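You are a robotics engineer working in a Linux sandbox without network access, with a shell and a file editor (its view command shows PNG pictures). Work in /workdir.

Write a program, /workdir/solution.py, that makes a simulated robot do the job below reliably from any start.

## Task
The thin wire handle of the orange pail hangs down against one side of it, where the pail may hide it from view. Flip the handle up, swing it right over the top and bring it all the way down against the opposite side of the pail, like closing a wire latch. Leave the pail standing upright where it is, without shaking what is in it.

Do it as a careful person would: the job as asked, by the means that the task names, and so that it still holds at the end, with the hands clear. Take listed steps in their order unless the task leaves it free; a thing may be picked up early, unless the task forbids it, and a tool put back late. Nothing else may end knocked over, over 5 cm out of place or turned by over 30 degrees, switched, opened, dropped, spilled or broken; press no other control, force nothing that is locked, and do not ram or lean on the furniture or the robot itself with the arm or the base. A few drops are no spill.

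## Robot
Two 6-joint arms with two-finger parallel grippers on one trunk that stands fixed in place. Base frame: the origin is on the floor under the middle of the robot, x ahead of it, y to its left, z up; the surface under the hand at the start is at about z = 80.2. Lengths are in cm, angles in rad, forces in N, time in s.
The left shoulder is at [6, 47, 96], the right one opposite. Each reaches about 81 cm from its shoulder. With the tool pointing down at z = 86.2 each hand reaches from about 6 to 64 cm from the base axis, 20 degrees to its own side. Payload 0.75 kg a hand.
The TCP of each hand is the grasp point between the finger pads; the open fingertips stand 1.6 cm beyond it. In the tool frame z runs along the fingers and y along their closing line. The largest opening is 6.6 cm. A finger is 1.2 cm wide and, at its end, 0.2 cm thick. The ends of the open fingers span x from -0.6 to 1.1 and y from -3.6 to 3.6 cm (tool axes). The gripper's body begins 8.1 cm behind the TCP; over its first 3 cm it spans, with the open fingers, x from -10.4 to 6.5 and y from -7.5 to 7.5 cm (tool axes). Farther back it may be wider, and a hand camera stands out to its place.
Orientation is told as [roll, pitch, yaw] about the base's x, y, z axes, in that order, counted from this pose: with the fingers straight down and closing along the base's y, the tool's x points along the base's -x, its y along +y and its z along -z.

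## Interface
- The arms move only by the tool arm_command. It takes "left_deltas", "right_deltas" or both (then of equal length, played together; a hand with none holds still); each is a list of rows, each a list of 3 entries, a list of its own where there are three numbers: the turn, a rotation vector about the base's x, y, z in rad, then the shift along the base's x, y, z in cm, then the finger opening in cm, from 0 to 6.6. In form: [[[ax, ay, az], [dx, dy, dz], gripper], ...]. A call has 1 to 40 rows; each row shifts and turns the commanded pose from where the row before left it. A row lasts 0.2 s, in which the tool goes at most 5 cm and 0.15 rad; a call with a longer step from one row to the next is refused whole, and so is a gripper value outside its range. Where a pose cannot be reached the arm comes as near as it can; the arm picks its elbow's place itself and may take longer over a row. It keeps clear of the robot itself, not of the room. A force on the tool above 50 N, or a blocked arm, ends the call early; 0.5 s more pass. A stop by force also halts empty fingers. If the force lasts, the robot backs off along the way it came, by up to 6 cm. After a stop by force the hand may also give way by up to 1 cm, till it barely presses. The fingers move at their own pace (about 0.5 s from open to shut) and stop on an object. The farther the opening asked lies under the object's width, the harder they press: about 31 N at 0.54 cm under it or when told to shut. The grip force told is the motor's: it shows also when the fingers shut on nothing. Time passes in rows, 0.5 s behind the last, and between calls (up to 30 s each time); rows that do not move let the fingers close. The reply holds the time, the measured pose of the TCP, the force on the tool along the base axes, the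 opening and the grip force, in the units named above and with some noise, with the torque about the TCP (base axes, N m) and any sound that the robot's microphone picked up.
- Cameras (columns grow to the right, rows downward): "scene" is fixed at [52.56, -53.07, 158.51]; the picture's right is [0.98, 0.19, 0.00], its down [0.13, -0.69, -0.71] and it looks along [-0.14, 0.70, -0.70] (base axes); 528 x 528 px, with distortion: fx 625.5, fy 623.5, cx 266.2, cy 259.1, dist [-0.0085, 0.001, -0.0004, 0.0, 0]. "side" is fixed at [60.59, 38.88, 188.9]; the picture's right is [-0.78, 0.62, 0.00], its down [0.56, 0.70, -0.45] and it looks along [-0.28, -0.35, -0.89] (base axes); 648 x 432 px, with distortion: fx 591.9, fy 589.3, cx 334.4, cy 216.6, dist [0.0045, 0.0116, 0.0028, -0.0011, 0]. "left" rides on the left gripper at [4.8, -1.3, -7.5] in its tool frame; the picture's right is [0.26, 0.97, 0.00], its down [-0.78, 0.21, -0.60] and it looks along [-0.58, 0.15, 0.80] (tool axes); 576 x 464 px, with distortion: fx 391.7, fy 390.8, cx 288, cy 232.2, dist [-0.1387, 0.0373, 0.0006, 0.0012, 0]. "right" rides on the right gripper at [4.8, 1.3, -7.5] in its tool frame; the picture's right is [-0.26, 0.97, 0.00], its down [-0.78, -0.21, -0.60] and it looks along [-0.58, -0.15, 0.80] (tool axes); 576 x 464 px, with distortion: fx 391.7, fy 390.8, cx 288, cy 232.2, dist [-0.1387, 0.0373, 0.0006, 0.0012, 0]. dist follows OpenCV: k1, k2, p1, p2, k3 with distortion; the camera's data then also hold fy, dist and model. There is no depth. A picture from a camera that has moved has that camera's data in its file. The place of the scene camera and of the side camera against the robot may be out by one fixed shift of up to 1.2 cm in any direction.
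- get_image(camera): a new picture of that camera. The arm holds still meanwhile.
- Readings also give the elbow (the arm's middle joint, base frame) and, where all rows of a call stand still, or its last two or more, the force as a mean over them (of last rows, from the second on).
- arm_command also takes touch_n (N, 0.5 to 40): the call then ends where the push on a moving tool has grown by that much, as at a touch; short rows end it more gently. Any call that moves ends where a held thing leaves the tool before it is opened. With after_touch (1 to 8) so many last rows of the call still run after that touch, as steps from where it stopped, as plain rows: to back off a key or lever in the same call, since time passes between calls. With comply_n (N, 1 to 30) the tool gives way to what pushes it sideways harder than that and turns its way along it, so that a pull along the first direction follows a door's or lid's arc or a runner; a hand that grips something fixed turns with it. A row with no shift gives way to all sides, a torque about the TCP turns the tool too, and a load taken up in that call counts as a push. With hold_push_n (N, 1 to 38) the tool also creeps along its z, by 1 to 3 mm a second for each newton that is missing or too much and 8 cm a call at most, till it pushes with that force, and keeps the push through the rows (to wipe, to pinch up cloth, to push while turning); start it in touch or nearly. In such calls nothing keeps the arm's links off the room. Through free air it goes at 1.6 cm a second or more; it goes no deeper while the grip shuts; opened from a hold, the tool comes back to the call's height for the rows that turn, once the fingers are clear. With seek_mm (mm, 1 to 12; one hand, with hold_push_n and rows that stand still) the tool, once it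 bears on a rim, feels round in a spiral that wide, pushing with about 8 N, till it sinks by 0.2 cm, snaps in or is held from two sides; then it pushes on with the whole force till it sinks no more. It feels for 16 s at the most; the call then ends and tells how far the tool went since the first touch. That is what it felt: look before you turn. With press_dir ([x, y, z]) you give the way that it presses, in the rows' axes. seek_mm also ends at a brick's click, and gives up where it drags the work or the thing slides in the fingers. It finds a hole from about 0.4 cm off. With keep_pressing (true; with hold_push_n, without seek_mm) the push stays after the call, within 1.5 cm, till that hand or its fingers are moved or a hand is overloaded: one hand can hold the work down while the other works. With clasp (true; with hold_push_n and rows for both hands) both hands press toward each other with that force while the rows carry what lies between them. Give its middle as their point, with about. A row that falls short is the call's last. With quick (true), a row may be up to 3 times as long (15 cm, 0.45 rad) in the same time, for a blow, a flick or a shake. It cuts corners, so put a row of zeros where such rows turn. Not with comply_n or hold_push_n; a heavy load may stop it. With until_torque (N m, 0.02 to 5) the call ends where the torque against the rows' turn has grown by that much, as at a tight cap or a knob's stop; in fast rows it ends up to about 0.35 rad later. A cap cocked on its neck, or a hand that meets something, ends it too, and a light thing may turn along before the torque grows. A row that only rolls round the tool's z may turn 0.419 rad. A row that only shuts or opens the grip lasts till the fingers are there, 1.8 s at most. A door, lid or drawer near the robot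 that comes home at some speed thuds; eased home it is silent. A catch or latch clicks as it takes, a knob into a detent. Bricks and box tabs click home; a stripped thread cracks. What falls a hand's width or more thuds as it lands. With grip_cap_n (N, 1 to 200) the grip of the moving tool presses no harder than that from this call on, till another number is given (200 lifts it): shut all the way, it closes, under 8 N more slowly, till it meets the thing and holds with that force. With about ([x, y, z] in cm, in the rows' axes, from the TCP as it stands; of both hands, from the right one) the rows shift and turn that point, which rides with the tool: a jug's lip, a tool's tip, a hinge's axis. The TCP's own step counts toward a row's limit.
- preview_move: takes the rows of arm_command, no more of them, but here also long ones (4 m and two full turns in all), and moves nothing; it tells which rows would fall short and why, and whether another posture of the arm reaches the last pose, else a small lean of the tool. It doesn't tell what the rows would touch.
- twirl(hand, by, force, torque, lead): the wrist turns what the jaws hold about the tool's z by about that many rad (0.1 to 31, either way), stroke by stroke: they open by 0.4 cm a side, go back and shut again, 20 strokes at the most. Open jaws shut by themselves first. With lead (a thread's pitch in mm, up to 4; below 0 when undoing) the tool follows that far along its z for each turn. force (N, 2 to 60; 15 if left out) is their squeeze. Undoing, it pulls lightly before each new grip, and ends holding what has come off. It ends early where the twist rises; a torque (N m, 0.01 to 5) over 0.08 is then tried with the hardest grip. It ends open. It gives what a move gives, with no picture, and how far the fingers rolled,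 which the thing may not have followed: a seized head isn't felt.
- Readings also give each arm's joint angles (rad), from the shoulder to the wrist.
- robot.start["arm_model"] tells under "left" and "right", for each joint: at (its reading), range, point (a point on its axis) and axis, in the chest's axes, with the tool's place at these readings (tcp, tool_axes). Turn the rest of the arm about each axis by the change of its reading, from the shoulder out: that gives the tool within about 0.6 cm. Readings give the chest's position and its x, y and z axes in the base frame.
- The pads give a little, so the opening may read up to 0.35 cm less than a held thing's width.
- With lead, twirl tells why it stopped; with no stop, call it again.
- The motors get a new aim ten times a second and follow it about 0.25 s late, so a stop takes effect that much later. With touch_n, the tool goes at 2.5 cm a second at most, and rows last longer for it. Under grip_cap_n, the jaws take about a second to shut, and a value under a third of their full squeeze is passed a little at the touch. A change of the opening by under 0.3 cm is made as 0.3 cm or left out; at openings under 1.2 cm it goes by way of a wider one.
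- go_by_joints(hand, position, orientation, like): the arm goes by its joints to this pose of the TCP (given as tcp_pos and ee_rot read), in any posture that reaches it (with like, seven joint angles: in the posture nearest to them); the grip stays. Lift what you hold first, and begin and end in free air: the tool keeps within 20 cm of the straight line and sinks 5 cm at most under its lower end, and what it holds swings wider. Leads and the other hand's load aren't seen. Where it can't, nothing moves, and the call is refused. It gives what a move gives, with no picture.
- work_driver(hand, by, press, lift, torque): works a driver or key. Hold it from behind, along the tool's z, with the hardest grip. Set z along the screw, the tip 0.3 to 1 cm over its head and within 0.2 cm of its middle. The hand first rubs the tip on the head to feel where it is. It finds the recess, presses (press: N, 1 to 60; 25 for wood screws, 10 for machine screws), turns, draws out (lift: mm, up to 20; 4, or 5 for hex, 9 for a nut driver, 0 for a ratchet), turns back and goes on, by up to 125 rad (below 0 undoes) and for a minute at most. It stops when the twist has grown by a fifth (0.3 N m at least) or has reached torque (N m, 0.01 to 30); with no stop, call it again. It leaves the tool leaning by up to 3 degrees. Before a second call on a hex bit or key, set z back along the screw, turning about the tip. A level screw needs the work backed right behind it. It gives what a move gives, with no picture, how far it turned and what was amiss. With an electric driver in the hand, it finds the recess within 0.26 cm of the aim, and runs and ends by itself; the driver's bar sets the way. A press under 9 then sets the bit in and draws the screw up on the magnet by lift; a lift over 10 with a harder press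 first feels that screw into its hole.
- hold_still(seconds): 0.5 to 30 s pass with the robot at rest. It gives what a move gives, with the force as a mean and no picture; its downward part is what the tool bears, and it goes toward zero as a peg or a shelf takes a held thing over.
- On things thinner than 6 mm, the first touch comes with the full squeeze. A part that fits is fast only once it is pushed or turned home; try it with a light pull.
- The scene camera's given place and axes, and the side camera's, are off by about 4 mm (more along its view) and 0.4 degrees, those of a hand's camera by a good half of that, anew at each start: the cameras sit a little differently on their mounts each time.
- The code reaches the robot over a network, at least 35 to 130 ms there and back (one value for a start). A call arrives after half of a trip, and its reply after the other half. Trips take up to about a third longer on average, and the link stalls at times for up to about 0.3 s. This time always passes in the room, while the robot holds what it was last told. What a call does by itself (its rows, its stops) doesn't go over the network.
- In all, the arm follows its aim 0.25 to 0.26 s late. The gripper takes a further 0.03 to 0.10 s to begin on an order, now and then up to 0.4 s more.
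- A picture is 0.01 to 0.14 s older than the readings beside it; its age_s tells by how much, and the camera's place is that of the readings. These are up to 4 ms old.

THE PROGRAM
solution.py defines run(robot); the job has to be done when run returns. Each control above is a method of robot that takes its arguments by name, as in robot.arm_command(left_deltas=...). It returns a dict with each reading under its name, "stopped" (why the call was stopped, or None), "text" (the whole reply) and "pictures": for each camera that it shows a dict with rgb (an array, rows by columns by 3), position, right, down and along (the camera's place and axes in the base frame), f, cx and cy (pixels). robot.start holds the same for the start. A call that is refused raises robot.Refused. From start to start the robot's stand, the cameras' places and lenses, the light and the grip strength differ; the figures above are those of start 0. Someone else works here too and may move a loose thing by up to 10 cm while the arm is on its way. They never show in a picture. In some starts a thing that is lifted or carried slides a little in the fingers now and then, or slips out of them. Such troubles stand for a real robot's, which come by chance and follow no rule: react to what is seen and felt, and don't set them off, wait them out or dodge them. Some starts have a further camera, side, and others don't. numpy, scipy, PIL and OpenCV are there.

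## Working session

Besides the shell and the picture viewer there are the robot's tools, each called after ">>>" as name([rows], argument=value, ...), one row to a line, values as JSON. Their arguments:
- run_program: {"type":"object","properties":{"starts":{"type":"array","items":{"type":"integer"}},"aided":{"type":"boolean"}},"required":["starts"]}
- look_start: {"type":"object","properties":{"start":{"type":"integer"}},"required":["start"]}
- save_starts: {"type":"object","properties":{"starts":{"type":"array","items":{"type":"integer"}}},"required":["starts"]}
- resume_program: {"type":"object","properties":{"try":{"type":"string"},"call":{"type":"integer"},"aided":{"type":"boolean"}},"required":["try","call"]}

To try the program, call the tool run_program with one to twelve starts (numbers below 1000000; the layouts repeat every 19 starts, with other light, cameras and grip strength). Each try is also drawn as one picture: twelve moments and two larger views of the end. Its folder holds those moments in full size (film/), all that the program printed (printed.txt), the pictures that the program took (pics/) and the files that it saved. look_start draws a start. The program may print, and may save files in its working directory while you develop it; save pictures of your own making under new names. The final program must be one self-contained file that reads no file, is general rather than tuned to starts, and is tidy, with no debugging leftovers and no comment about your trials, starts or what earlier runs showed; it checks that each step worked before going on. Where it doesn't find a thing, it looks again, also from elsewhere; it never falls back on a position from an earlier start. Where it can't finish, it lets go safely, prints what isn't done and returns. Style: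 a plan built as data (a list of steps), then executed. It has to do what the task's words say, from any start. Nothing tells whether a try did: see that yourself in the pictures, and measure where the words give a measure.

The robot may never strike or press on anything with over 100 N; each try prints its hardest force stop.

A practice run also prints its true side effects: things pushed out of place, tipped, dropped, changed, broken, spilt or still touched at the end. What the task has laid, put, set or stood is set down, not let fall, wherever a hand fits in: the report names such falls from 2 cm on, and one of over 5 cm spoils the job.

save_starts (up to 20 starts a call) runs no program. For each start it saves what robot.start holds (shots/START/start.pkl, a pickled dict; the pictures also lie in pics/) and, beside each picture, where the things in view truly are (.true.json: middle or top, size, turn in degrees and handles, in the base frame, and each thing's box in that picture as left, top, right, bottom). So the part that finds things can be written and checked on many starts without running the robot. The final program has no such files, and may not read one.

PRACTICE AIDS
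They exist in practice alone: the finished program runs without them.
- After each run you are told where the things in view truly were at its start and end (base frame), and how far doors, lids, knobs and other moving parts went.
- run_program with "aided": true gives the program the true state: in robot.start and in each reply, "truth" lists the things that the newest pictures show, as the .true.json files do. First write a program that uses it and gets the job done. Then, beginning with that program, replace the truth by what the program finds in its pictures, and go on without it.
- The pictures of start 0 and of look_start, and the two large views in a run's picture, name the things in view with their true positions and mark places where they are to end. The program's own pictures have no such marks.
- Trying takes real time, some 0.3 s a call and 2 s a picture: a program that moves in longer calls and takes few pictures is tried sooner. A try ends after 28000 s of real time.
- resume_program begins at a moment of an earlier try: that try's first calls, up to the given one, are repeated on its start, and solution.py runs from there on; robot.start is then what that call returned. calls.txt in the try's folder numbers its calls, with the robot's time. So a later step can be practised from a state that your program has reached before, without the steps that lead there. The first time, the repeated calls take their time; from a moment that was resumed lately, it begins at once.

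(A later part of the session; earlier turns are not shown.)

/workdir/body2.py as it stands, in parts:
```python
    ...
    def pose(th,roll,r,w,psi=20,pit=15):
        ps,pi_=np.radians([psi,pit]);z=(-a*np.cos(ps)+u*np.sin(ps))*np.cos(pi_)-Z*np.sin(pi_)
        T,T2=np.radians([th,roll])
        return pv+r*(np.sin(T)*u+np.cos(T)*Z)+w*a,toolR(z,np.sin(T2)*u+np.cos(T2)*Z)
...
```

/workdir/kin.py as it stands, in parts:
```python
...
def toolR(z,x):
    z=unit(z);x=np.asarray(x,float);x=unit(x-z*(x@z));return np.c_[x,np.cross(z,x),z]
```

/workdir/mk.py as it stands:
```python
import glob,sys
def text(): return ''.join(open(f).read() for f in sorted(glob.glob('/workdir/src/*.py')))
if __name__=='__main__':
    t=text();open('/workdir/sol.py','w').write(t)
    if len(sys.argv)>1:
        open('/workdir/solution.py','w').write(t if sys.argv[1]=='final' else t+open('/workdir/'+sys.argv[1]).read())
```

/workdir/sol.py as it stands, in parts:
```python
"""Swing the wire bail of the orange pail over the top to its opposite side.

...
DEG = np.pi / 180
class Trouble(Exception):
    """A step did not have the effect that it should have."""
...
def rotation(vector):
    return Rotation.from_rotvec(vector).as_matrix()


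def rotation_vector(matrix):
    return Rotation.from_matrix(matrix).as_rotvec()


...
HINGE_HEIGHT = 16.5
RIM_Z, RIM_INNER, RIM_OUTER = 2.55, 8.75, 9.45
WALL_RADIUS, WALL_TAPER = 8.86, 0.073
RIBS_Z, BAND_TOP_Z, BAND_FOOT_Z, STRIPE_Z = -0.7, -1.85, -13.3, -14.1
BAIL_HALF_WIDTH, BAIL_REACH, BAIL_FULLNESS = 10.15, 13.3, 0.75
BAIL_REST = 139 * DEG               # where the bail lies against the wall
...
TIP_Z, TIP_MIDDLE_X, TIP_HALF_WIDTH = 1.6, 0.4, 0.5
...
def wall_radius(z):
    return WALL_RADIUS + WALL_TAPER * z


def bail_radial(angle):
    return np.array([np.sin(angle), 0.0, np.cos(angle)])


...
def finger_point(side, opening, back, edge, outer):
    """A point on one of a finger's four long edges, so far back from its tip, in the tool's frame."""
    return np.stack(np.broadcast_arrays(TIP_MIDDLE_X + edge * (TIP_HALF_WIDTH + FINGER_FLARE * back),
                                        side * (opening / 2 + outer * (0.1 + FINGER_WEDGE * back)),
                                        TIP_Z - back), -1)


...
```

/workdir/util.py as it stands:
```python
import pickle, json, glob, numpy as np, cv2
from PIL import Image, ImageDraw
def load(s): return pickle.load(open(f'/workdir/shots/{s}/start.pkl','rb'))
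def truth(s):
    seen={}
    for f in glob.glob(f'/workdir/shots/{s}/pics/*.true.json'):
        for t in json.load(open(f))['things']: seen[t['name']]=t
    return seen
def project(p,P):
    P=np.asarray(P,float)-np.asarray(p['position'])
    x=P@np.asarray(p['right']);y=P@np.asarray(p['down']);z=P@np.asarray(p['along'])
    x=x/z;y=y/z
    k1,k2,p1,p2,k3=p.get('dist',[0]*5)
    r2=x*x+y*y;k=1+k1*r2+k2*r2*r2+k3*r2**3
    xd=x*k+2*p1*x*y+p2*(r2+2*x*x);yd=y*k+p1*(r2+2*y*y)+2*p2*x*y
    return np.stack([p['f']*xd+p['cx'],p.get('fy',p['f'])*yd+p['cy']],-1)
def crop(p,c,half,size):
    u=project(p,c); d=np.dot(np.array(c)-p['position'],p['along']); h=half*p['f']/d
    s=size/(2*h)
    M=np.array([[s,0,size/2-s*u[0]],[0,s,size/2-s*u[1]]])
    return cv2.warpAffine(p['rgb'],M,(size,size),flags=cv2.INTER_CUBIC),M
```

```bash
cd /workdir; python3 - <<'EOF'
import re
p='src/b_model.py';t=open(p).read()
t=t.replace("2.55, 8.75, 9.45","2.52, 8.85, 9.55").replace("8.86, 0.073","8.98, 0.074").replace("-0.7, -1.85, -13.3, -14.1","-0.9, -2.05, -13.6, -14.36").replace("10.15, 13.3, 0.75","10.19, 13.38, 0.727")
open(p,'w').write(t)
EOF
python3 mk.py; cat > design.py <<'EOF'
from util import *
from sol import *
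from kin import Kin,toolR
np.set_printoptions(precision=2,suppress=True,linewidth=170)
def wy(r): return BAIL_HALF_WIDTH*np.sqrt(1-(r/BAIL_REACH)**(2/BAIL_FULLNESS))
def fork(th,r,depth,roll,psi,pit,off=0,side=-1):
    a=side*Y;z=(-a*np.cos(psi*DEG)+X*np.sin(psi*DEG))*np.cos(pit*DEG)-Z*np.sin(pit*DEG)
    R=toolR(z,bail_radial(roll*DEG));W=r*bail_radial(th*DEG)+wy(r)*a
    et=bail_radial((th+90)*DEG);sg=np.sign(R[:,1]@et)
    return W-R@np.array([TIP_MIDDLE_X,sg*off,TIP_Z-depth]),R
b,e,o=np.meshgrid(np.linspace(0,6,41),np.linspace(-1,1,11),[0,1],indexing='ij')
def fingers(p,R,g): return [p+finger_point(s,g,b.ravel(),e.ravel(),o.ravel())@R.T for s in(-1,1)]
prof=np.array([(wall_radius(z),z) for z in np.arange(-16.5,-0.9,.1)]+[(9.45,z) for z in np.arange(-.9,1.9,.1)]+[(9.55,z) for z in np.arange(1.9,2.6,.1)]+[(r,2.52) for r in np.arange(0,9.5,.1)])
def clear(P):
    rz=np.c_[np.hypot(P[:,0],P[:,1]),P[:,2]];d=np.linalg.norm(rz[:,None]-prof,axis=-1).min(1)
    inside=(rz[:,1]<2.52)&(rz[:,0]<np.where(rz[:,1]>-.9,9.45,wall_radius(rz[:,1])))
    lug=np.linalg.norm(np.maximum(np.abs(np.abs(P)-[0,9.5,0])-[1,.7,1.1],0),axis=1)
    return np.minimum(np.where(inside,-d,d),lug).min()
ph=np.linspace(.02,np.pi-.02,300);wr,wyy=BAIL_REACH*np.sin(ph)**BAIL_FULLNESS,BAIL_HALF_WIDTH*np.cos(ph)
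def wire_rel(F):
    """overlap of a finger inside the wire's sweep, and the range of bail angles it blocks"""
    r=np.hypot(F[:,0],F[:,2]);an=np.degrees(np.arctan2(F[:,0],F[:,2]))
    d=np.hypot(r[:,None]-wr,F[:,1,None]-wyy).min(1);ins=(r<BAIL_REACH)&(np.abs(F[:,1])<wy(np.minimum(r,13.37)))
    near=d<.2;pad=np.degrees(.17/r)
    return np.where(ins,d,-d).max(),((an-pad)[near].min(),(an+pad)[near].max()) if near.any() else (np.nan,np.nan)
box=np.array([[x,y,z] for x in np.linspace(-10.4,6.5,12) for y in np.linspace(-7.5,7.5,9) for z in(-8.1,-11)])
box=box[(np.abs(box[:,1])<3)|(np.abs(box[:,0])<4)]
def report(tag,p,R,g):
    Fs=sorted(fingers(p,R,g),key=lambda F:np.arctan2(F[0,0],F[0,2]));B=p+box@R.T
    s=f'{tag}'
    for F in Fs:
        ov,(a0,a1)=wire_rel(F);s+=f' | clear {clear(F):5.2f} hold {ov:5.2f} blocks {a0:6.1f}..{a1:6.1f}'
    print(s,f'| body {clear(B):4.1f} table {B[:,2].min()+16.5:4.1f}')
if __name__=='__main__':
    for psi in(0,15,30):
        for pit in(15,):
            for r in(6.5,8,9.5):
                report(f'psi {psi} pit {pit} r {r}',*fork(139,r,.6,118,psi,pit,.65),3)
    for psi in(-20,-10,0,15):
        for r in(6.5,8,9.5):
            report(f'end psi {psi} r {r}',*fork(-139,r,.7,-125,psi,15,-1.1),3)
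    for s in range(19):
        d=load(s);t=truth(s)['wire bail'];pv=np.array(t['pivot']);side=1 if pv[1]>0 else -1;Rz=rotation(Z*np.arctan2(t['axis'][0],-t['axis'][1]))
        out=[]
        for psi in(0,10,20,30,40):
            p,R=fork(90,10,2,90,psi,15,0,side);out.append(np.linalg.norm(pv+Rz@(p-20*R[:,2])-[6,47*side,96]))
        print(s,np.array(out).round(),end=' ')
EOF
python3 design.py
```

```text
psi 0 pit 15 r 6.5 | clear  0.85 hold  1.35 blocks  105.4.. 121.0 | clear  1.08 hold  0.41 blocks  142.7.. 152.3 | body  6.9 table  6.7
psi 0 pit 15 r 8 | clear  0.98 hold  1.43 blocks  111.1.. 124.4 | clear  1.02 hold  0.39 blocks  142.3.. 149.9 | body  6.0 table  5.6
psi 0 pit 15 r 9.5 | clear  1.02 hold  1.49 blocks  113.4.. 126.6 | clear  0.85 hold  0.35 blocks  142.3.. 148.1 | body  4.9 table  4.5
psi 15 pit 15 r 6.5 | clear  1.08 hold  1.15 blocks  106.1.. 121.5 | clear  0.97 hold  0.55 blocks  142.2.. 153.9 | body  5.6 table  6.7
psi 15 pit 15 r 8 | clear  1.21 hold  1.23 blocks  111.3.. 125.4 | clear  0.93 hold  0.50 blocks  141.9.. 151.1 | body  4.5 table  5.6
psi 15 pit 15 r 9.5 | clear  1.26 hold  1.28 blocks  113.4.. 128.0 | clear  0.79 hold  0.42 blocks  142.0.. 149.7 | body  3.3 table  4.5
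psi 30 pit 15 r 6.5 | clear  1.36 hold  0.90 blocks  106.7.. 122.4 | clear  0.90 hold  0.64 blocks  141.7.. 157.1 | body  3.8 table  6.7
psi 30 pit 15 r 8 | clear  1.50 hold  0.96 blocks  111.5.. 126.9 | clear  0.89 hold  0.56 blocks  141.7.. 154.5 | body  2.6 table  5.6
psi 30 pit 15 r 9.5 | clear  1.54 hold  1.01 blocks  113.7.. 130.8 | clear  0.78 hold  0.45 blocks  141.5.. 153.4 | body  1.3 table  4.5
end psi -20 r 6.5 | clear  0.85 hold  0.81 blocks -153.0..-139.4 | clear  1.45 hold  0.95 blocks -118.1..-103.6 | body  5.1 table  7.1
end psi -20 r 8 | clear  0.86 hold  0.76 blocks -150.9..-139.3 | clear  1.63 hold  0.98 blocks -121.8..-109.5 | body  3.9 table  6.0
end psi -20 r 9.5 | clear  0.77 hold  0.69 blocks -150.7..-139.4 | clear  1.74 hold  0.99 blocks -124.3..-111.8 | body  2.5 table  4.9
end psi -10 r 6.5 | clear  0.87 hold  0.76 blocks -150.9..-139.7 | clear  1.19 hold  1.20 blocks -118.2..-102.4 | body  5.9 table  7.1
end psi -10 r 8 | clear  0.86 hold  0.74 blocks -149.1..-139.5 | clear  1.38 hold  1.23 blocks -121.8..-108.4 | body  5.0 table  6.0
end psi -10 r 9.5 | clear  0.74 hold  0.69 blocks -147.9..-139.6 | clear  1.48 hold  1.24 blocks -124.5..-111.2 | body  3.6 table  4.9
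end psi 0 r 6.5 | clear  0.92 hold  0.70 blocks -149.9..-139.7 | clear  0.95 hold  1.42 blocks -118.0..-101.4 | body  6.7 table  7.2
end psi 0 r 8 | clear  0.89 hold  0.69 blocks -147.7..-139.8 | clear  1.14 hold  1.46 blocks -121.8..-107.3 | body  5.9 table  6.0
end psi 0 r 9.5 | clear  0.75 hold  0.66 blocks -146.6..-139.9 | clear  1.25 hold  1.46 blocks -124.4..-109.9 | body  4.7 table  4.9
end psi 15 r 6.5 | clear  1.02 hold  0.56 blocks -148.6..-140.2 | clear  0.62 hold  1.72 blocks -117.8.. -98.4 | body  7.6 table  7.2
end psi 15 r 8 | clear  0.97 hold  0.58 blocks -146.8..-140.2 | clear  0.81 hold  1.76 blocks -121.7..-104.4 | body  7.0 table  6.1
end psi 15 r 9.5 | clear  0.81 hold  0.60 blocks -145.6..-140.1 | clear  0.92 hold  1.76 blocks -124.3..-108.6 | body  6.1 table  5.0
0 [59. 56. 54. 51. 50.] 1 [60. 57. 54. 51. 49.] 2 [57. 54. 52. 49. 48.] 3 [58. 55. 52. 50. 48.] 4 [58. 55. 52. 50. 48.] 5 [58. 55. 52. 49. 47.] 6 [64. 61. 58. 55. 53.] 7 [60. 56. 54. 51. 50.] 8 [58. 55. 53. 51. 49.] 9 [59. 56. 53. 51. 49.] 10 [58. 54. 52. 50. 48.] 11 [59. 56. 53. 50. 48.] 12 [59. 56. 53. 51. 49.] 13 [57. 54. 51. 49. 48.] 14 [59. 56. 53. 51. 49.] 15 [60. 57. 55. 52. 51.] 16 [60. 56. 54. 51. 49.] 17 [60. 57. 54. 52. 50.] 18 [58. 55. 52. 50. 48.] 
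```

```bash
cd /workdir; cat > src/e_arm.py <<'EOF'
# ---------------------------------------------------------------- the arm

FINGERS_DOWN = np.diag([-1.0, 1.0, -1.0])   # the tool's axes at roll = pitch = yaw = 0
TURN_LENGTH = 15.0                          # cm of travel that count as much as a turn of 1 rad
ROW_SHIFT, ROW_TURN, CALL_ROWS = 4.0, 0.13, 40
MOST_LAG = 5 * DEG


class Arm:
    """One arm, moved in joint space.

    A joint with friction stops short of its command by a lag that depends on the
    way it last moved.  Both lags are learnt from the readings and added in advance.
    """

    def __init__(self, robot, name):
        self.robot, self.name = robot, name
        model = robot.start["arm_model"][name]
        chest, chest_axes = np.array(robot.start["chest position"]), np.array(robot.start["chest axes"])
        self.start_joints = np.array(model["at"])
        self.limits = np.array(model["range"]).T
        self.pivots = chest + np.array(model["point"]) @ chest_axes
        self.joint_axes = np.array(model["axis"]) @ chest_axes
        self.start_tool = (chest + np.array(model["tcp"]) @ chest_axes,
                           Rotation.from_matrix((np.array(model["tool_axes"]) @ chest_axes).T).as_matrix())
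        self.shoulder = self.pivots[1]
        self.lags = np.zeros((2, len(self.start_joints)))       # going down, going up
        self.heading = np.zeros(len(self.start_joints), int)
        self._read(robot.start)
        self.command = self.tool

    def _read(self, reply):
        orientation = Rotation.from_euler("xyz", reply[self.name + "_ee_rot"]).as_matrix() @ FINGERS_DOWN
        self.tool = np.array(reply[self.name + "_tcp_pos"]), orientation
        self.opening = reply[self.name + "_opening"]
        self.joints = self.solve(self.tool, reply[self.name + "_joint angles"])[0]

    def forward(self, joints):
        """The tool's pose at these joint angles, and its Jacobian."""
        turn, shift, pivots, axes = np.eye(3), np.zeros(3), [], []
        turns = rotation(self.joint_axes * (joints - self.start_joints)[:, None])
        for pivot, axis, own in zip(self.pivots, self.joint_axes, turns):
            pivots.append(turn @ pivot + shift)
            axes.append(turn @ axis)
            shift, turn = shift + turn @ (pivot - own @ pivot), turn @ own
        tcp = turn @ self.start_tool[0] + shift
        jacobian = np.hstack([np.cross(axes, tcp - pivots), TURN_LENGTH * np.array(axes)]).T
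        return (tcp, turn @ self.start_tool[1]), jacobian

    def solve(self, pose, near):
        """Joint angles for a pose in the posture of near, and by how much they miss it."""
        joints = np.array(near, float)
        for _ in range(60):
            (tcp, axes), jacobian = self.forward(joints)
            miss = np.r_[pose[0] - tcp, TURN_LENGTH * rotation_vector(pose[1] @ axes.T)]
            if np.linalg.norm(miss) < 0.005:
                break
            change = jacobian.T @ np.linalg.solve(jacobian @ jacobian.T + 0.5 * np.eye(6), miss)
            joints = np.clip(joints + change / max(1, np.abs(change).max() / 0.3), *self.limits)
        return joints, np.linalg.norm(miss)

    def move(self, goal, opening, speed):
        """Go straight in joint space to goal, at about speed cm a second."""
        start, every = self.joints, np.arange(len(goal))
        self.heading = np.where(np.abs(goal - start) > 0.04 * DEG, goal > start, self.heading)
        lag = self.lags[self.heading, every]
        tcp, axes = self.forward(goal)[0]
        length = max(np.linalg.norm(tcp - self.tool[0]),
                     TURN_LENGTH * np.linalg.norm(rotation_vector(axes @ self.tool[1].T)))
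        progress = np.linspace(0, 1, int(length / (0.2 * speed)) + 2)
        if length > 4:
            progress = (1 - np.cos(np.pi * progress)) / 2
        self._send([self.forward(start + lag + part * (goal - start))[0] for part in progress], opening)
        learnt = np.clip(lag + 0.8 * (goal - self.joints), -MOST_LAG, MOST_LAG)
        self.lags[self.heading, every] = learnt

    def _send(self, poses, opening):
        rows = []
        for tcp, axes in poses:
            shift, turn = tcp - self.command[0], rotation_vector(axes @ self.command[1].T)
            count = int(max(np.linalg.norm(shift) / ROW_SHIFT, np.linalg.norm(turn) / ROW_TURN)) + 1
            rows += [[(turn / count).tolist(), (shift / count).tolist(), float(opening)]] * count
            self.command = tcp, axes
        for first in range(0, len(rows), CALL_ROWS):
            reply = self.robot.arm_command(**{self.name + "_deltas": rows[first:first + CALL_ROWS]})
            self._read(reply)
            if reply["stopped"]:
                self.command = self.tool
                raise Trouble(f"the {self.name} arm was stopped: {reply['stopped']}")

    def reach(self, pose, opening, speed, within, near=None):
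        """Bring the tool to a pose, and correct it till it is within that many cm."""
        goal, miss = self.solve(pose, self.joints if near is None else near)
        if miss > 0.3:
            raise Trouble(f"the {self.name} arm cannot reach there")
        for _ in range(5):
            self.move(goal, opening, speed)
            off = np.linalg.norm(self.tool[0] - pose[0])
            if off < within:
                return
        if off > within + 0.5:
            raise Trouble(f"the {self.name} hand stays {off:.1f} cm off its goal")


EOF
cat > path_eval.py <<'EOF'
from design import *
T=np.array([(139,7.3,.75,118,20,2.6,.55),(130,8.3,1.1,114,20,2.4,.7),(115,9.5,1.6,105,20,2.2,.7),(90,10.3,1.9,90,20,2.0,.7),(45,10.3,2.2,45,17,1.6,.5),(10,10.3,2.2,10,12,1.3,.3),(-10,10.3,2.2,-10,9,1.3,-.3),(-45,10.3,1.9,-45,4,1.6,-.5),(-90,10.3,1.4,-90,0,2,-.7),(-115,9.5,1.2,-110,-5,2.2,-.8),(-130,8.3,1.0,-120,-5,2.4,-.9),(-139,7.3,.8,-125,-5,2.6,-.9)])
for th in list(range(139,60,-7))+[40,0,-40]+list(range(-62,-140,-7)):
    w=[np.interp(-th,-T[:,0],c) for c in T.T]
    report(f'{th:4d}',*fork(*w[:5],18,w[6]),w[5])
EOF
python3 path_eval.py
```

```text
 139 | clear  1.05 hold  1.27 blocks  110.1.. 127.0 | clear  0.89 hold  0.63 blocks  141.1.. 153.0 | body  4.1 table  6.5
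 132 | clear  1.29 hold  1.44 blocks  101.2.. 120.0 | clear  1.10 hold  0.80 blocks  133.1.. 145.0 | body  3.1 table  6.7
 125 | clear  1.59 hold  1.53 blocks   93.3.. 114.0 | clear  1.46 hold  0.89 blocks  126.0.. 137.2 | body  2.4 table  7.1
 118 | clear  1.65 hold  1.55 blocks   84.4.. 108.4 | clear  1.89 hold  0.94 blocks  119.1.. 129.8 | body  1.7 table  7.8
 111 | clear  1.69 hold  1.53 blocks   77.3.. 102.6 | clear  2.30 hold  0.96 blocks  112.0.. 122.6 | body  1.3 table  8.8
 104 | clear  1.83 hold  1.51 blocks   70.4..  96.4 | clear  2.61 hold  0.99 blocks  104.0.. 115.0 | body  1.1 table 10.0
  97 | clear  1.81 hold  1.48 blocks   63.6..  90.3 | clear  2.35 hold  1.02 blocks   95.5.. 107.4 | body  1.2 table 11.1
  90 | clear  1.72 hold  1.44 blocks   57.8..  84.4 | clear  2.34 hold  1.05 blocks   87.2..  99.7 | body  1.4 table 12.2
  83 | clear  1.53 hold  1.56 blocks   51.2..  77.6 | clear  2.31 hold  1.12 blocks   80.1..  92.2 | body  1.7 table 13.2
  76 | clear  1.46 hold  1.67 blocks   45.5..  70.9 | clear  2.08 hold  1.20 blocks   73.1..  84.9 | body  2.1 table 14.2
  69 | clear  1.79 hold  1.78 blocks   39.8..  64.2 | clear  1.76 hold  1.29 blocks   66.2..  77.6 | body  2.6 table 15.4
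  62 | clear  2.52 hold  1.89 blocks   34.2..  57.5 | clear  1.73 hold  1.38 blocks   59.4..  70.5 | body  3.1 table 16.5
  40 | clear  5.05 hold  2.17 blocks   16.8..  36.2 | clear  3.88 hold  1.70 blocks   38.1..  48.3 | body  5.0 table 17.8
   0 | clear  6.62 hold  2.26 blocks  -14.0..  -1.7 | clear  6.62 hold  2.05 blocks    2.0..  10.9 | body  7.5 table 18.8
 -40 | clear  3.94 hold  1.90 blocks  -48.6.. -40.0 | clear  5.21 hold  2.03 blocks  -34.9.. -24.1 | body  7.6 table 18.3
 -62 | clear  1.52 hold  1.59 blocks  -69.6.. -61.4 | clear  2.73 hold  1.88 blocks  -56.4.. -43.4 | body  6.8 table 16.6
 -69 | clear  1.39 hold  1.49 blocks  -76.4.. -68.2 | clear  1.88 hold  1.82 blocks  -63.1.. -49.8 | body  6.4 table 15.5
 -76 | clear  1.72 hold  1.39 blocks  -83.2.. -75.0 | clear  1.29 hold  1.76 blocks  -69.9.. -55.7 | body  6.0 table 14.5
 -83 | clear  2.00 hold  1.30 blocks  -90.1.. -81.9 | clear  1.38 hold  1.68 blocks  -76.7.. -62.2 | body  5.6 table 13.5
 -90 | clear  2.07 hold  1.22 blocks  -97.0.. -88.8 | clear  1.74 hold  1.61 blocks  -83.3.. -68.6 | body  5.2 table 12.6
 -97 | clear  2.18 hold  1.15 blocks -104.2.. -96.2 | clear  1.77 hold  1.60 blocks  -89.6.. -74.0 | body  4.8 table 11.2
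-104 | clear  2.40 hold  1.10 blocks -111.6..-103.5 | clear  1.69 hold  1.58 blocks  -95.9.. -79.2 | body  4.5 table  9.9
-111 | clear  2.14 hold  1.04 blocks -119.0..-110.7 | clear  1.80 hold  1.55 blocks -102.3.. -85.1 | body  4.2 table  8.8
-118 | clear  1.79 hold  1.01 blocks -126.3..-118.3 | clear  1.89 hold  1.55 blocks -108.2.. -91.3 | body  4.2 table  7.8
-125 | clear  1.39 hold  0.97 blocks -133.8..-125.6 | clear  1.55 hold  1.56 blocks -113.4.. -96.4 | body  4.5 table  7.2
-132 | clear  1.05 hold  0.90 blocks -141.5..-132.5 | clear  1.23 hold  1.54 blocks -118.7..-102.0 | body  4.9 table  6.9
-139 | clear  0.84 hold  0.78 blocks -149.3..-139.8 | clear  0.97 hold  1.45 blocks -123.2..-106.4 | body  5.5 table  6.9
```

```bash
cd /workdir && ls && cat mk.py && cat src/a_head.py src/b_model.py
```

```text
ba.py
ba2.py
body1.py
body2.py
calib.py
design.py
fx.pkl
kin.py
mk.py
ov.py
path_eval.py
pics
rec.py
runs
sheet.py
shots
sol.py
solution.py
src
start0
t1.py
t2.py
t3.py
t4.py
t5.py
t6.py
t7.py
util.py
viz
vs.pkl
vs2.pkl
import glob,sys
def text(): return ''.join(open(f).read() for f in sorted(glob.glob('/workdir/src/*.py')))
if __name__=='__main__':
    t=text();open('/workdir/sol.py','w').write(t)
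    if len(sys.argv)>1:
        open('/workdir/solution.py','w').write(t if sys.argv[1]=='final' else t+open('/workdir/'+sys.argv[1]).read())
"""Swing the wire bail of the orange pail over the top to its opposite side.

One hand comes in along the hinge and takes a leg of the bail loosely between
its fingers, as in a fork.  It carries the wire round the hinge and lays it
against the far wall, so the pail itself is never held or pushed.

Lengths are in cm and angles in rad, unless a name or a comment says degrees.
"""
from collections import namedtuple

import cv2
import numpy as np
from scipy.ndimage import gaussian_filter1d, map_coordinates, maximum_filter1d
from scipy.spatial.transform import Rotation

X, Y, Z = np.eye(3)
DEG = np.pi / 180


class Trouble(Exception):
    """A step did not have the effect that it should have."""


# ---------------------------------------------------------------- geometry

def unit(v):
    return v / np.maximum(np.linalg.norm(v, axis=-1, keepdims=True), 1e-12)


def rotation(vector):
    return Rotation.from_rotvec(vector).as_matrix()


def rotation_vector(matrix):
    return Rotation.from_matrix(matrix).as_rotvec()


def ring(radius, height, azimuth):
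    return np.stack(np.broadcast_arrays(radius * np.cos(azimuth), radius * np.sin(azimuth), height), -1)


# ---------------------------------------------------------------- shapes
# The pail's frame has its origin in the middle of the hinge, y along the hinge
# and z up.  The bail's angle counts from upright toward +x.

BENCH_Z = 80.2                      # roughly; only where the search begins
HINGE_HEIGHT = 16.5
RIM_Z, RIM_INNER, RIM_OUTER = 2.52, 8.85, 9.55
WALL_RADIUS, WALL_TAPER = 8.98, 0.074
RIBS_Z, BAND_TOP_Z, BAND_FOOT_Z, STRIPE_Z = -0.9, -2.05, -13.6, -14.36
BAIL_HALF_WIDTH, BAIL_REACH, BAIL_FULLNESS = 10.19, 13.38, 0.727
BAIL_REST = 139 * DEG               # where the bail lies against the wall

# In the tool's frame: the edge that ends a finger, and how the finger grows behind it.
TIP_Z, TIP_MIDDLE_X, TIP_HALF_WIDTH = 1.6, 0.4, 0.5
FINGER_FLARE, FINGER_WEDGE = 0.21, 0.42
WIDE_OPEN = 6.6

ORANGE_EDGE, TEAL_STRIPE, RIM_EDGE, WIRE, FINGER_EDGE = range(5)

# Points on lines that show in a picture, each with its line's direction, the
# direction in which it looks across the line, and the kind of line.
Outline = namedtuple("Outline", "points along across kinds")


def join_outlines(parts):
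    """One Outline from parts (points, along, across, kind, shown)."""
    columns = [[np.broadcast_to(value, points.shape)[shown] for value in (points, along, across)]
               + [np.full(len(points), kind)[shown]] for points, along, across, kind, shown in parts]
    return Outline(*(np.concatenate(column) for column in zip(*columns)))


def wall_radius(z):
    return WALL_RADIUS + WALL_TAPER * z


def bail_radial(angle):
    return np.array([np.sin(angle), 0.0, np.cos(angle)])


def bail_points(angle, phase):
    """The wire, from the lug at +y (phase 0) to the lug at -y (phase pi)."""
    return (np.multiply.outer(BAIL_REACH * np.sin(phase) ** BAIL_FULLNESS, bail_radial(angle))
            + np.multiply.outer(BAIL_HALF_WIDTH * np.cos(phase), Y))


def in_sight(points, eye):
    """Which points the pail's own body does not hide from the eye."""
    rays = points + unit(eye - points) * np.arange(0.8, 25, 0.5)[:, None, None]
    z = rays[..., 2]
    body = np.where(z > RIBS_Z, RIM_OUTER, wall_radius(z) - 0.15)
    return ~((z < RIM_Z) & (np.hypot(rays[..., 0], rays[..., 1]) < body)).any(0)


def body_outline(eye):
    """The lines on the pail's body that show from the eye, in the pail's frame."""
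    azimuth = np.linspace(0, 2 * np.pi, 120, endpoint=False)
    tangent = ring(1, 0, azimuth + np.pi / 2)
    facing = np.arctan2(eye[1], eye[0])
    half = np.arccos(np.clip(wall_radius(eye[2]) / np.hypot(eye[0], eye[1]), -1, 1))
    front = np.cos(azimuth - facing) > np.cos(0.9 * half)
    parts = [(ring(RIM_INNER, RIM_Z, azimuth), tangent, ring(1, 0, azimuth), RIM_EDGE,
              np.full(len(azimuth), eye[2] > RIM_Z + 4))]
    for z, across, kind in ((BAND_TOP_Z, Z, ORANGE_EDGE), (BAND_FOOT_Z, -Z, ORANGE_EDGE),
                            (STRIPE_Z, -Z, TEAL_STRIPE)):
        points = ring(wall_radius(z), z, azimuth)
        parts.append((points, tangent, across, kind, front & in_sight(points, eye)))
    z = np.linspace(BAND_FOOT_Z + 0.4, BAND_TOP_Z - 0.4, 24)
    for flank in (facing - half, facing + half):
        points = ring(wall_radius(z), z, flank)
        parts.append((points, ring(WALL_TAPER, 1, flank), ring(1, 0, flank), ORANGE_EDGE, in_sight(points, eye)))
    return join_outlines(parts)


def wire_outline(eye, angle):
    """The stretch of the wire that shows from the eye, in the pail's frame."""
    phase = np.pi / 2 + 1.5 * np.sin(np.linspace(-1.3, 1.3, 70))
    points = bail_points(angle, phase)
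    along = bail_points(angle, phase + 1e-3) - points
    return join_outlines([(points, along, bail_radial(angle + np.pi / 2), WIRE, in_sight(points, eye))])


def finger_point(side, opening, back, edge, outer):
    """A point on one of a finger's four long edges, so far back from its tip, in the tool's frame."""
    return np.stack(np.broadcast_arrays(TIP_MIDDLE_X + edge * (TIP_HALF_WIDTH + FINGER_FLARE * back),
                                        side * (opening / 2 + outer * (0.1 + FINGER_WEDGE * back)),
                                        TIP_Z - back), -1)


def finger_outline(opening):
    """The silhouette of both fingertips as the hand's camera sees it, in the tool's frame."""
    back = np.linspace(0.2, 1.6, 12)
    every = np.ones(len(back), bool)
    parts = []
    for side in (-1, 1):
        for edge, outer, across in ((1, 1, X), (-1, 0, -side * Y)):
            points = finger_point(side, opening, back, edge, outer)
            parts.append((points, points[1] - points[0], across, FINGER_EDGE, every))
        tip = finger_point(side, opening, 0.0, np.linspace(-0.7, 0.7, len(back)), 0)
        parts.append((tip, X, -side * Y, FINGER_EDGE, every))
    return join_outlines(parts)
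```

```bash
cd /workdir && cat src/c_view.py src/d_pail.py
```

```text
# ---------------------------------------------------------------- pictures

PROFILE_STEP = 0.05                 # spacing of the samples across a line


class View:
    """A picture with its camera.  Those of a hand also know the tool's pose."""

    def __init__(self, picture, tool=None, opening=WIDE_OPEN, mount_shift=np.zeros(3)):
        self.axes = np.array([picture[name] for name in ("right", "down", "along")], float)
        self.position = np.array(picture["position"], float)
        self.focus = np.array([picture["f"], picture.get("fy", picture["f"])])
        self.middle = np.array([picture["cx"], picture["cy"]])
        self.distortion = picture.get("dist", np.zeros(5))
        rgb = cv2.GaussianBlur(np.asarray(picture["rgb"], np.float32), (0, 0), 0.7)
        self.warmth = (rgb[..., 0] - rgb[..., 1]) / (rgb.sum(-1) + 30)
        self.light = np.log(rgb.max(-1) + 10)
        self.whole = np.ones(self.light.shape, np.uint8)
        self.clear = self.whole.copy()
        self.tool, self.opening = tool, opening
        if tool is not None:
            self.position += tool[1] @ mount_shift
            self._mask_fingers()

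    def _mask_fingers(self):
        tcp, axes = self.tool
        for side in (-1, 1):
            corners = np.concatenate([finger_point(side, self.opening, np.linspace(0, 7.5, 11), edge, outer)
                                      for edge in (-1, 1) for outer in (0, 1)])
            hull = cv2.convexHull(self.project(tcp + corners @ axes.T).astype(np.int32))
            cv2.fillConvexPoly(self.clear, hull, 0)
            cv2.polylines(self.clear, [hull], True, 0, 9)

    def depth(self, points):
        return np.maximum((points - self.position) @ self.axes[2], 1.0)

    def project(self, points):
        flat = (points - self.position) @ self.axes[:2].T / self.depth(points)[..., None]
        x, y = flat[..., 0], flat[..., 1]
        k1, k2, p1, p2, k3 = self.distortion
        r2 = np.minimum(x * x + y * y, 2.0)
        radial = 1 + r2 * (k1 + r2 * (k2 + r2 * k3))
        bent = np.stack([x * radial + 2 * p1 * x * y + p2 * (r2 + 2 * x * x),
                         y * radial + 2 * p2 * x * y + p1 * (r2 + 2 * y * y)], -1)
        return bent * self.focus + self.middle

    @staticmethod
    def sample(channel, pixels, order=1):
        return map_coordinates(channel, [pixels[..., 1], pixels[..., 0]], order=order)


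def line_strength(kinds, warmth, light):
    """How much each sample of a profile looks like its kind of line; 1 is just enough."""
    def at(profile, offset):
        return np.roll(profile, -round(offset / PROFILE_STEP), axis=1)

    warmth, light = (gaussian_filter1d(profile, 1.0, axis=1) for profile in (warmth, light))
    warmest_beyond = at(maximum_filter1d(warmth, 13, axis=1), 0.65)
    orange = (at(warmth, -0.25) > 0.17) & (at(warmth, -0.45) > 0.17) & (warmest_beyond < 0.15)
    brightening = at(light, 0.1) - at(light, -0.1)
    strength = {
        ORANGE_EDGE: orange * (at(warmth, -0.1) - at(warmth, 0.1)) / 0.07,
        TEAL_STRIPE: (np.minimum(at(warmth, -0.45), at(warmth, 0.45)) - gaussian_filter1d(warmth, 3, axis=1)) / 0.06,
        RIM_EDGE: brightening / 0.04,
        WIRE: (np.minimum(at(light, -0.35), at(light, 0.35)) - gaussian_filter1d(light, 1.8, axis=1)) / 0.17,
        FINGER_EDGE: brightening * (at(light, -0.2) < np.log(120)) / 0.2,
    }
    return np.select([kinds[:, None] == kind for kind in strength], list(strength.values()))


# Per outline point: whether it lies in the picture, whether its line was found
# there, at which pixel, and the direction and scale (cm a pixel) across the line.
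Matches = namedtuple("Matches", "shown found pixels normals scale")


def match_lines(view, outline, place, reach):
    """Search the picture across each line of the outline, up to reach to either side.

    place takes the outline's points to the frame in which the camera is given.
    """
    points = place(outline.points)
    pixels = view.project(points)
    along = unit(view.project(place(outline.points + 0.01 * unit(outline.along))) - pixels)
    normals = along[:, ::-1] * [-1, 1]
    outward = view.project(place(outline.points + 0.01 * outline.across)) - pixels
    normals *= np.where((outward * normals).sum(1) < 0, -1, 1)[:, None]
    scale = view.depth(points) / view.focus[0]

    offsets = np.arange(-reach - 1, reach + 1.001, PROFILE_STEP)
    spots = pixels[:, None] + offsets[:, None] * (normals / scale[:, None])[:, None]
    usable = view.whole if FINGER_EDGE in outline.kinds else view.clear
    blocked = maximum_filter1d(view.sample(usable, spots, 0) == 0, 9, axis=1)
    strength = line_strength(outline.kinds, view.sample(view.warmth, spots), view.sample(view.light, spots))
    before, after = np.roll(strength, 1, axis=1), np.roll(strength, -1, axis=1)
    peaks = ((strength > 1) & (strength > before) & (strength >= after) & (np.minimum(before, after) > 0)
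             & ~blocked & (np.abs(offsets) <= reach))
    best = (peaks * np.minimum(strength, 3) * np.exp(-(offsets / reach) ** 2)).argmax(1)
    pick = np.arange(len(best)), best
    bend = np.minimum(before[pick] - 2 * strength[pick] + after[pick], -1e-6)
    offset = offsets[best] + PROFILE_STEP * np.clip((before[pick] - after[pick]) / (2 * bend), -1, 1)
    found = peaks[pick]
    return Matches(found | ~blocked[:, len(offsets) // 2], found,
                   pixels + normals * (offset / scale)[:, None], normals, scale)


def fit_lines(view, model, start, prior, covariance, reaches):
    """Move a model's parameters until its lines lie on those in the picture.

    model(x) gives (outline, place), where place(x, points) puts the outline's points
    into the camera's frame.  Gives the parameters, their covariance, and the kinds of
    the lines' points that should show and of those that do.
    """
    x, stiffness = np.array(start, float), np.linalg.inv(covariance)
    for reach in reaches:
        outline, place = model(x)
        match = match_lines(view, outline, lambda points: place(x, points), reach)

        def misses(state):
            apart = view.project(place(state, outline.points)) - match.pixels
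            return (apart * match.normals).sum(1) * match.scale

        slopes = np.stack([misses(x + 1e-4 * e) - misses(x) for e in np.eye(len(x))], 1) / 1e-4
        for _ in range(4):
            miss = misses(x)
            weights = match.found / (1 + (miss / (0.3 * reach)) ** 2) ** 2 / (0.08 + 0.2 * reach) ** 2
            information = stiffness + slopes.T @ (weights[:, None] * slopes)
            x -= np.linalg.solve(information, stiffness @ (x - prior) + slopes.T @ (weights * miss))
    agree = match.found & (np.abs(misses(x)) < 0.06 + 0.5 * match.scale)
    return x, np.linalg.inv(information), outline.kinds[match.shown], outline.kinds[agree]


def fit_mount(view):
    """How far the hand's camera sits from its told place, judged by the fingertips; None if unsure."""
    tcp, axes = view.tool
    outline = finger_outline(view.opening)

    def model(_):
        return outline, lambda shift, points: tcp + (points - shift) @ axes.T

    shift, _, _, agree = fit_lines(view, model, np.zeros(3), np.zeros(3), 0.3 ** 2 * np.eye(3),
                                   (0.8, 0.6, 0.4, 0.2, 0.15))
    return shift if len(agree) > 0.75 * len(outline.kinds) else None


# ---------------------------------------------------------------- finding the pail
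# The state holds the hinge's middle (in the terms of the tool's readings), the
# pail's yaw, the bail's angle, and the turn from the hand's true to its read orientation.

CENTRE, YAW, BAIL, TWIST = slice(0, 3), 3, 4, slice(5, 8)


def spread(centre, yaw, bail, twist):
    """A covariance of the state from standard deviations (cm, degrees)."""
    return np.diag(np.r_[np.broadcast_to(centre, 3), yaw * DEG, bail * DEG, [twist * DEG] * 3] ** 2)


def pail_pose(view, state):
    """The pail's origin and axes as they appear to a camera at its told place."""
    origin, axes = state[CENTRE], rotation(state[YAW] * Z)
    if view.tool is None:
        return origin, axes
    twist = rotation(state[TWIST])
    return view.tool[0] + twist @ (origin - view.tool[0]), twist @ axes


def pail_model(view, with_wire):
    def model(state):
        origin, axes = pail_pose(view, state)
        eye = (view.position - origin) @ axes
        outline = body_outline(eye)
        if with_wire:
            outline = Outline(*map(np.concatenate, zip(outline, wire_outline(eye, state[BAIL]))))
        on_wire = (outline.kinds == WIRE)[:, None]

        def place(other, points):
            origin, axes = pail_pose(view, other)
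            swung = points @ rotation((other[BAIL] - state[BAIL]) * Y).T
            return origin + np.where(on_wire, swung, points) @ axes.T
        return outline, place
    return model


# body and wire count the outline's points that agree with the picture; share is
# their part of those that should show, and band counts those on the orange band.
Sighting = namedtuple("Sighting", "state covariance body band wire share")


def fit_pail(view, start, prior, covariance, reaches, with_wire):
    state, after, shown, agree = fit_lines(view, pail_model(view, with_wire), start, prior, covariance, reaches)
    body = np.sum(agree != WIRE)
    return Sighting(state, after, body, np.sum(agree == ORANGE_EDGE), np.sum(agree == WIRE),
                    body / max(np.sum(shown != WIRE), 1))


def rim_candidates(view, count=4):
    """Places on the bench over which the picture shows a ring like the pail's rim."""
    cell, hinge_z = 0.3, BENCH_Z + HINGE_HEIGHT
    xs, ys = np.arange(15, 105, cell), np.arange(-70, 70, cell)
    plane = np.stack(np.broadcast_arrays(xs[None], ys[:, None], hinge_z + RIM_Z), -1)
    pixels = view.project(plane)
    light = cv2.GaussianBlur(view.sample(view.light, pixels), (0, 0), 1.0)
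    clear = cv2.erode(view.sample(view.clear, pixels, 0), np.ones((7, 7), np.uint8))
    slope = np.stack(np.gradient(light)[::-1], -1)
    slope *= (clear / (np.linalg.norm(slope, axis=-1) + 0.02))[..., None]
    ticks = np.arange(-35, 36) * cell
    offsets = np.stack(np.meshgrid(ticks, ticks), -1)
    near_rim = np.exp(-((np.linalg.norm(offsets, axis=-1) - RIM_INNER) / 0.35) ** 2)
    kernel = unit(offsets) * near_rim[..., None]
    score = sum(cv2.filter2D(slope[..., k], -1, kernel[..., k], borderType=cv2.BORDER_CONSTANT) for k in (0, 1))
    places = []
    for _ in range(count):
        row, column = np.unravel_index(score.argmax(), score.shape)
        places.append([xs[column], ys[row], hinge_z])
        cv2.circle(score, (int(column), int(row)), 8, float(score.min()), -1)
    return places


def find_pail(view):
    """The pail's body, searched for over the whole bench in one picture; None if it is not there."""
    sightings = []
    for place in rim_candidates(view):
        state = np.r_[place, 0, BAIL_REST, 0, 0, 0]
        sightings.append(fit_pail(view, state, state, spread([4, 4, 1.5], 1, 1, 4), (1.2, 0.8, 0.5, 0.3), False))
    best = max(sightings, key=lambda sighting: sighting.body + sighting.band)
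    return best if best.body >= 70 and best.share > 0.45 else None


def wire_evidence(view, state):
    """How many points of the wire the picture shows where the state has them."""
    origin, axes = pail_pose(view, state)
    outline = wire_outline((view.position - origin) @ axes, state[BAIL])
    if not len(outline.kinds):
        return 0
    return match_lines(view, outline, lambda points: origin + points @ axes.T, 0.3).found.sum()


def scan_wire(sighted, index, values):
    """The wire's evidence in some (view, state) pairs for each value of one entry of the state."""
    evidence = np.zeros(len(values))
    for view, state in sighted:
        trial = state.copy()
        for k, trial[index] in enumerate(values):
            evidence[k] += wire_evidence(view, trial)
    return gaussian_filter1d(evidence, 0.7)
```

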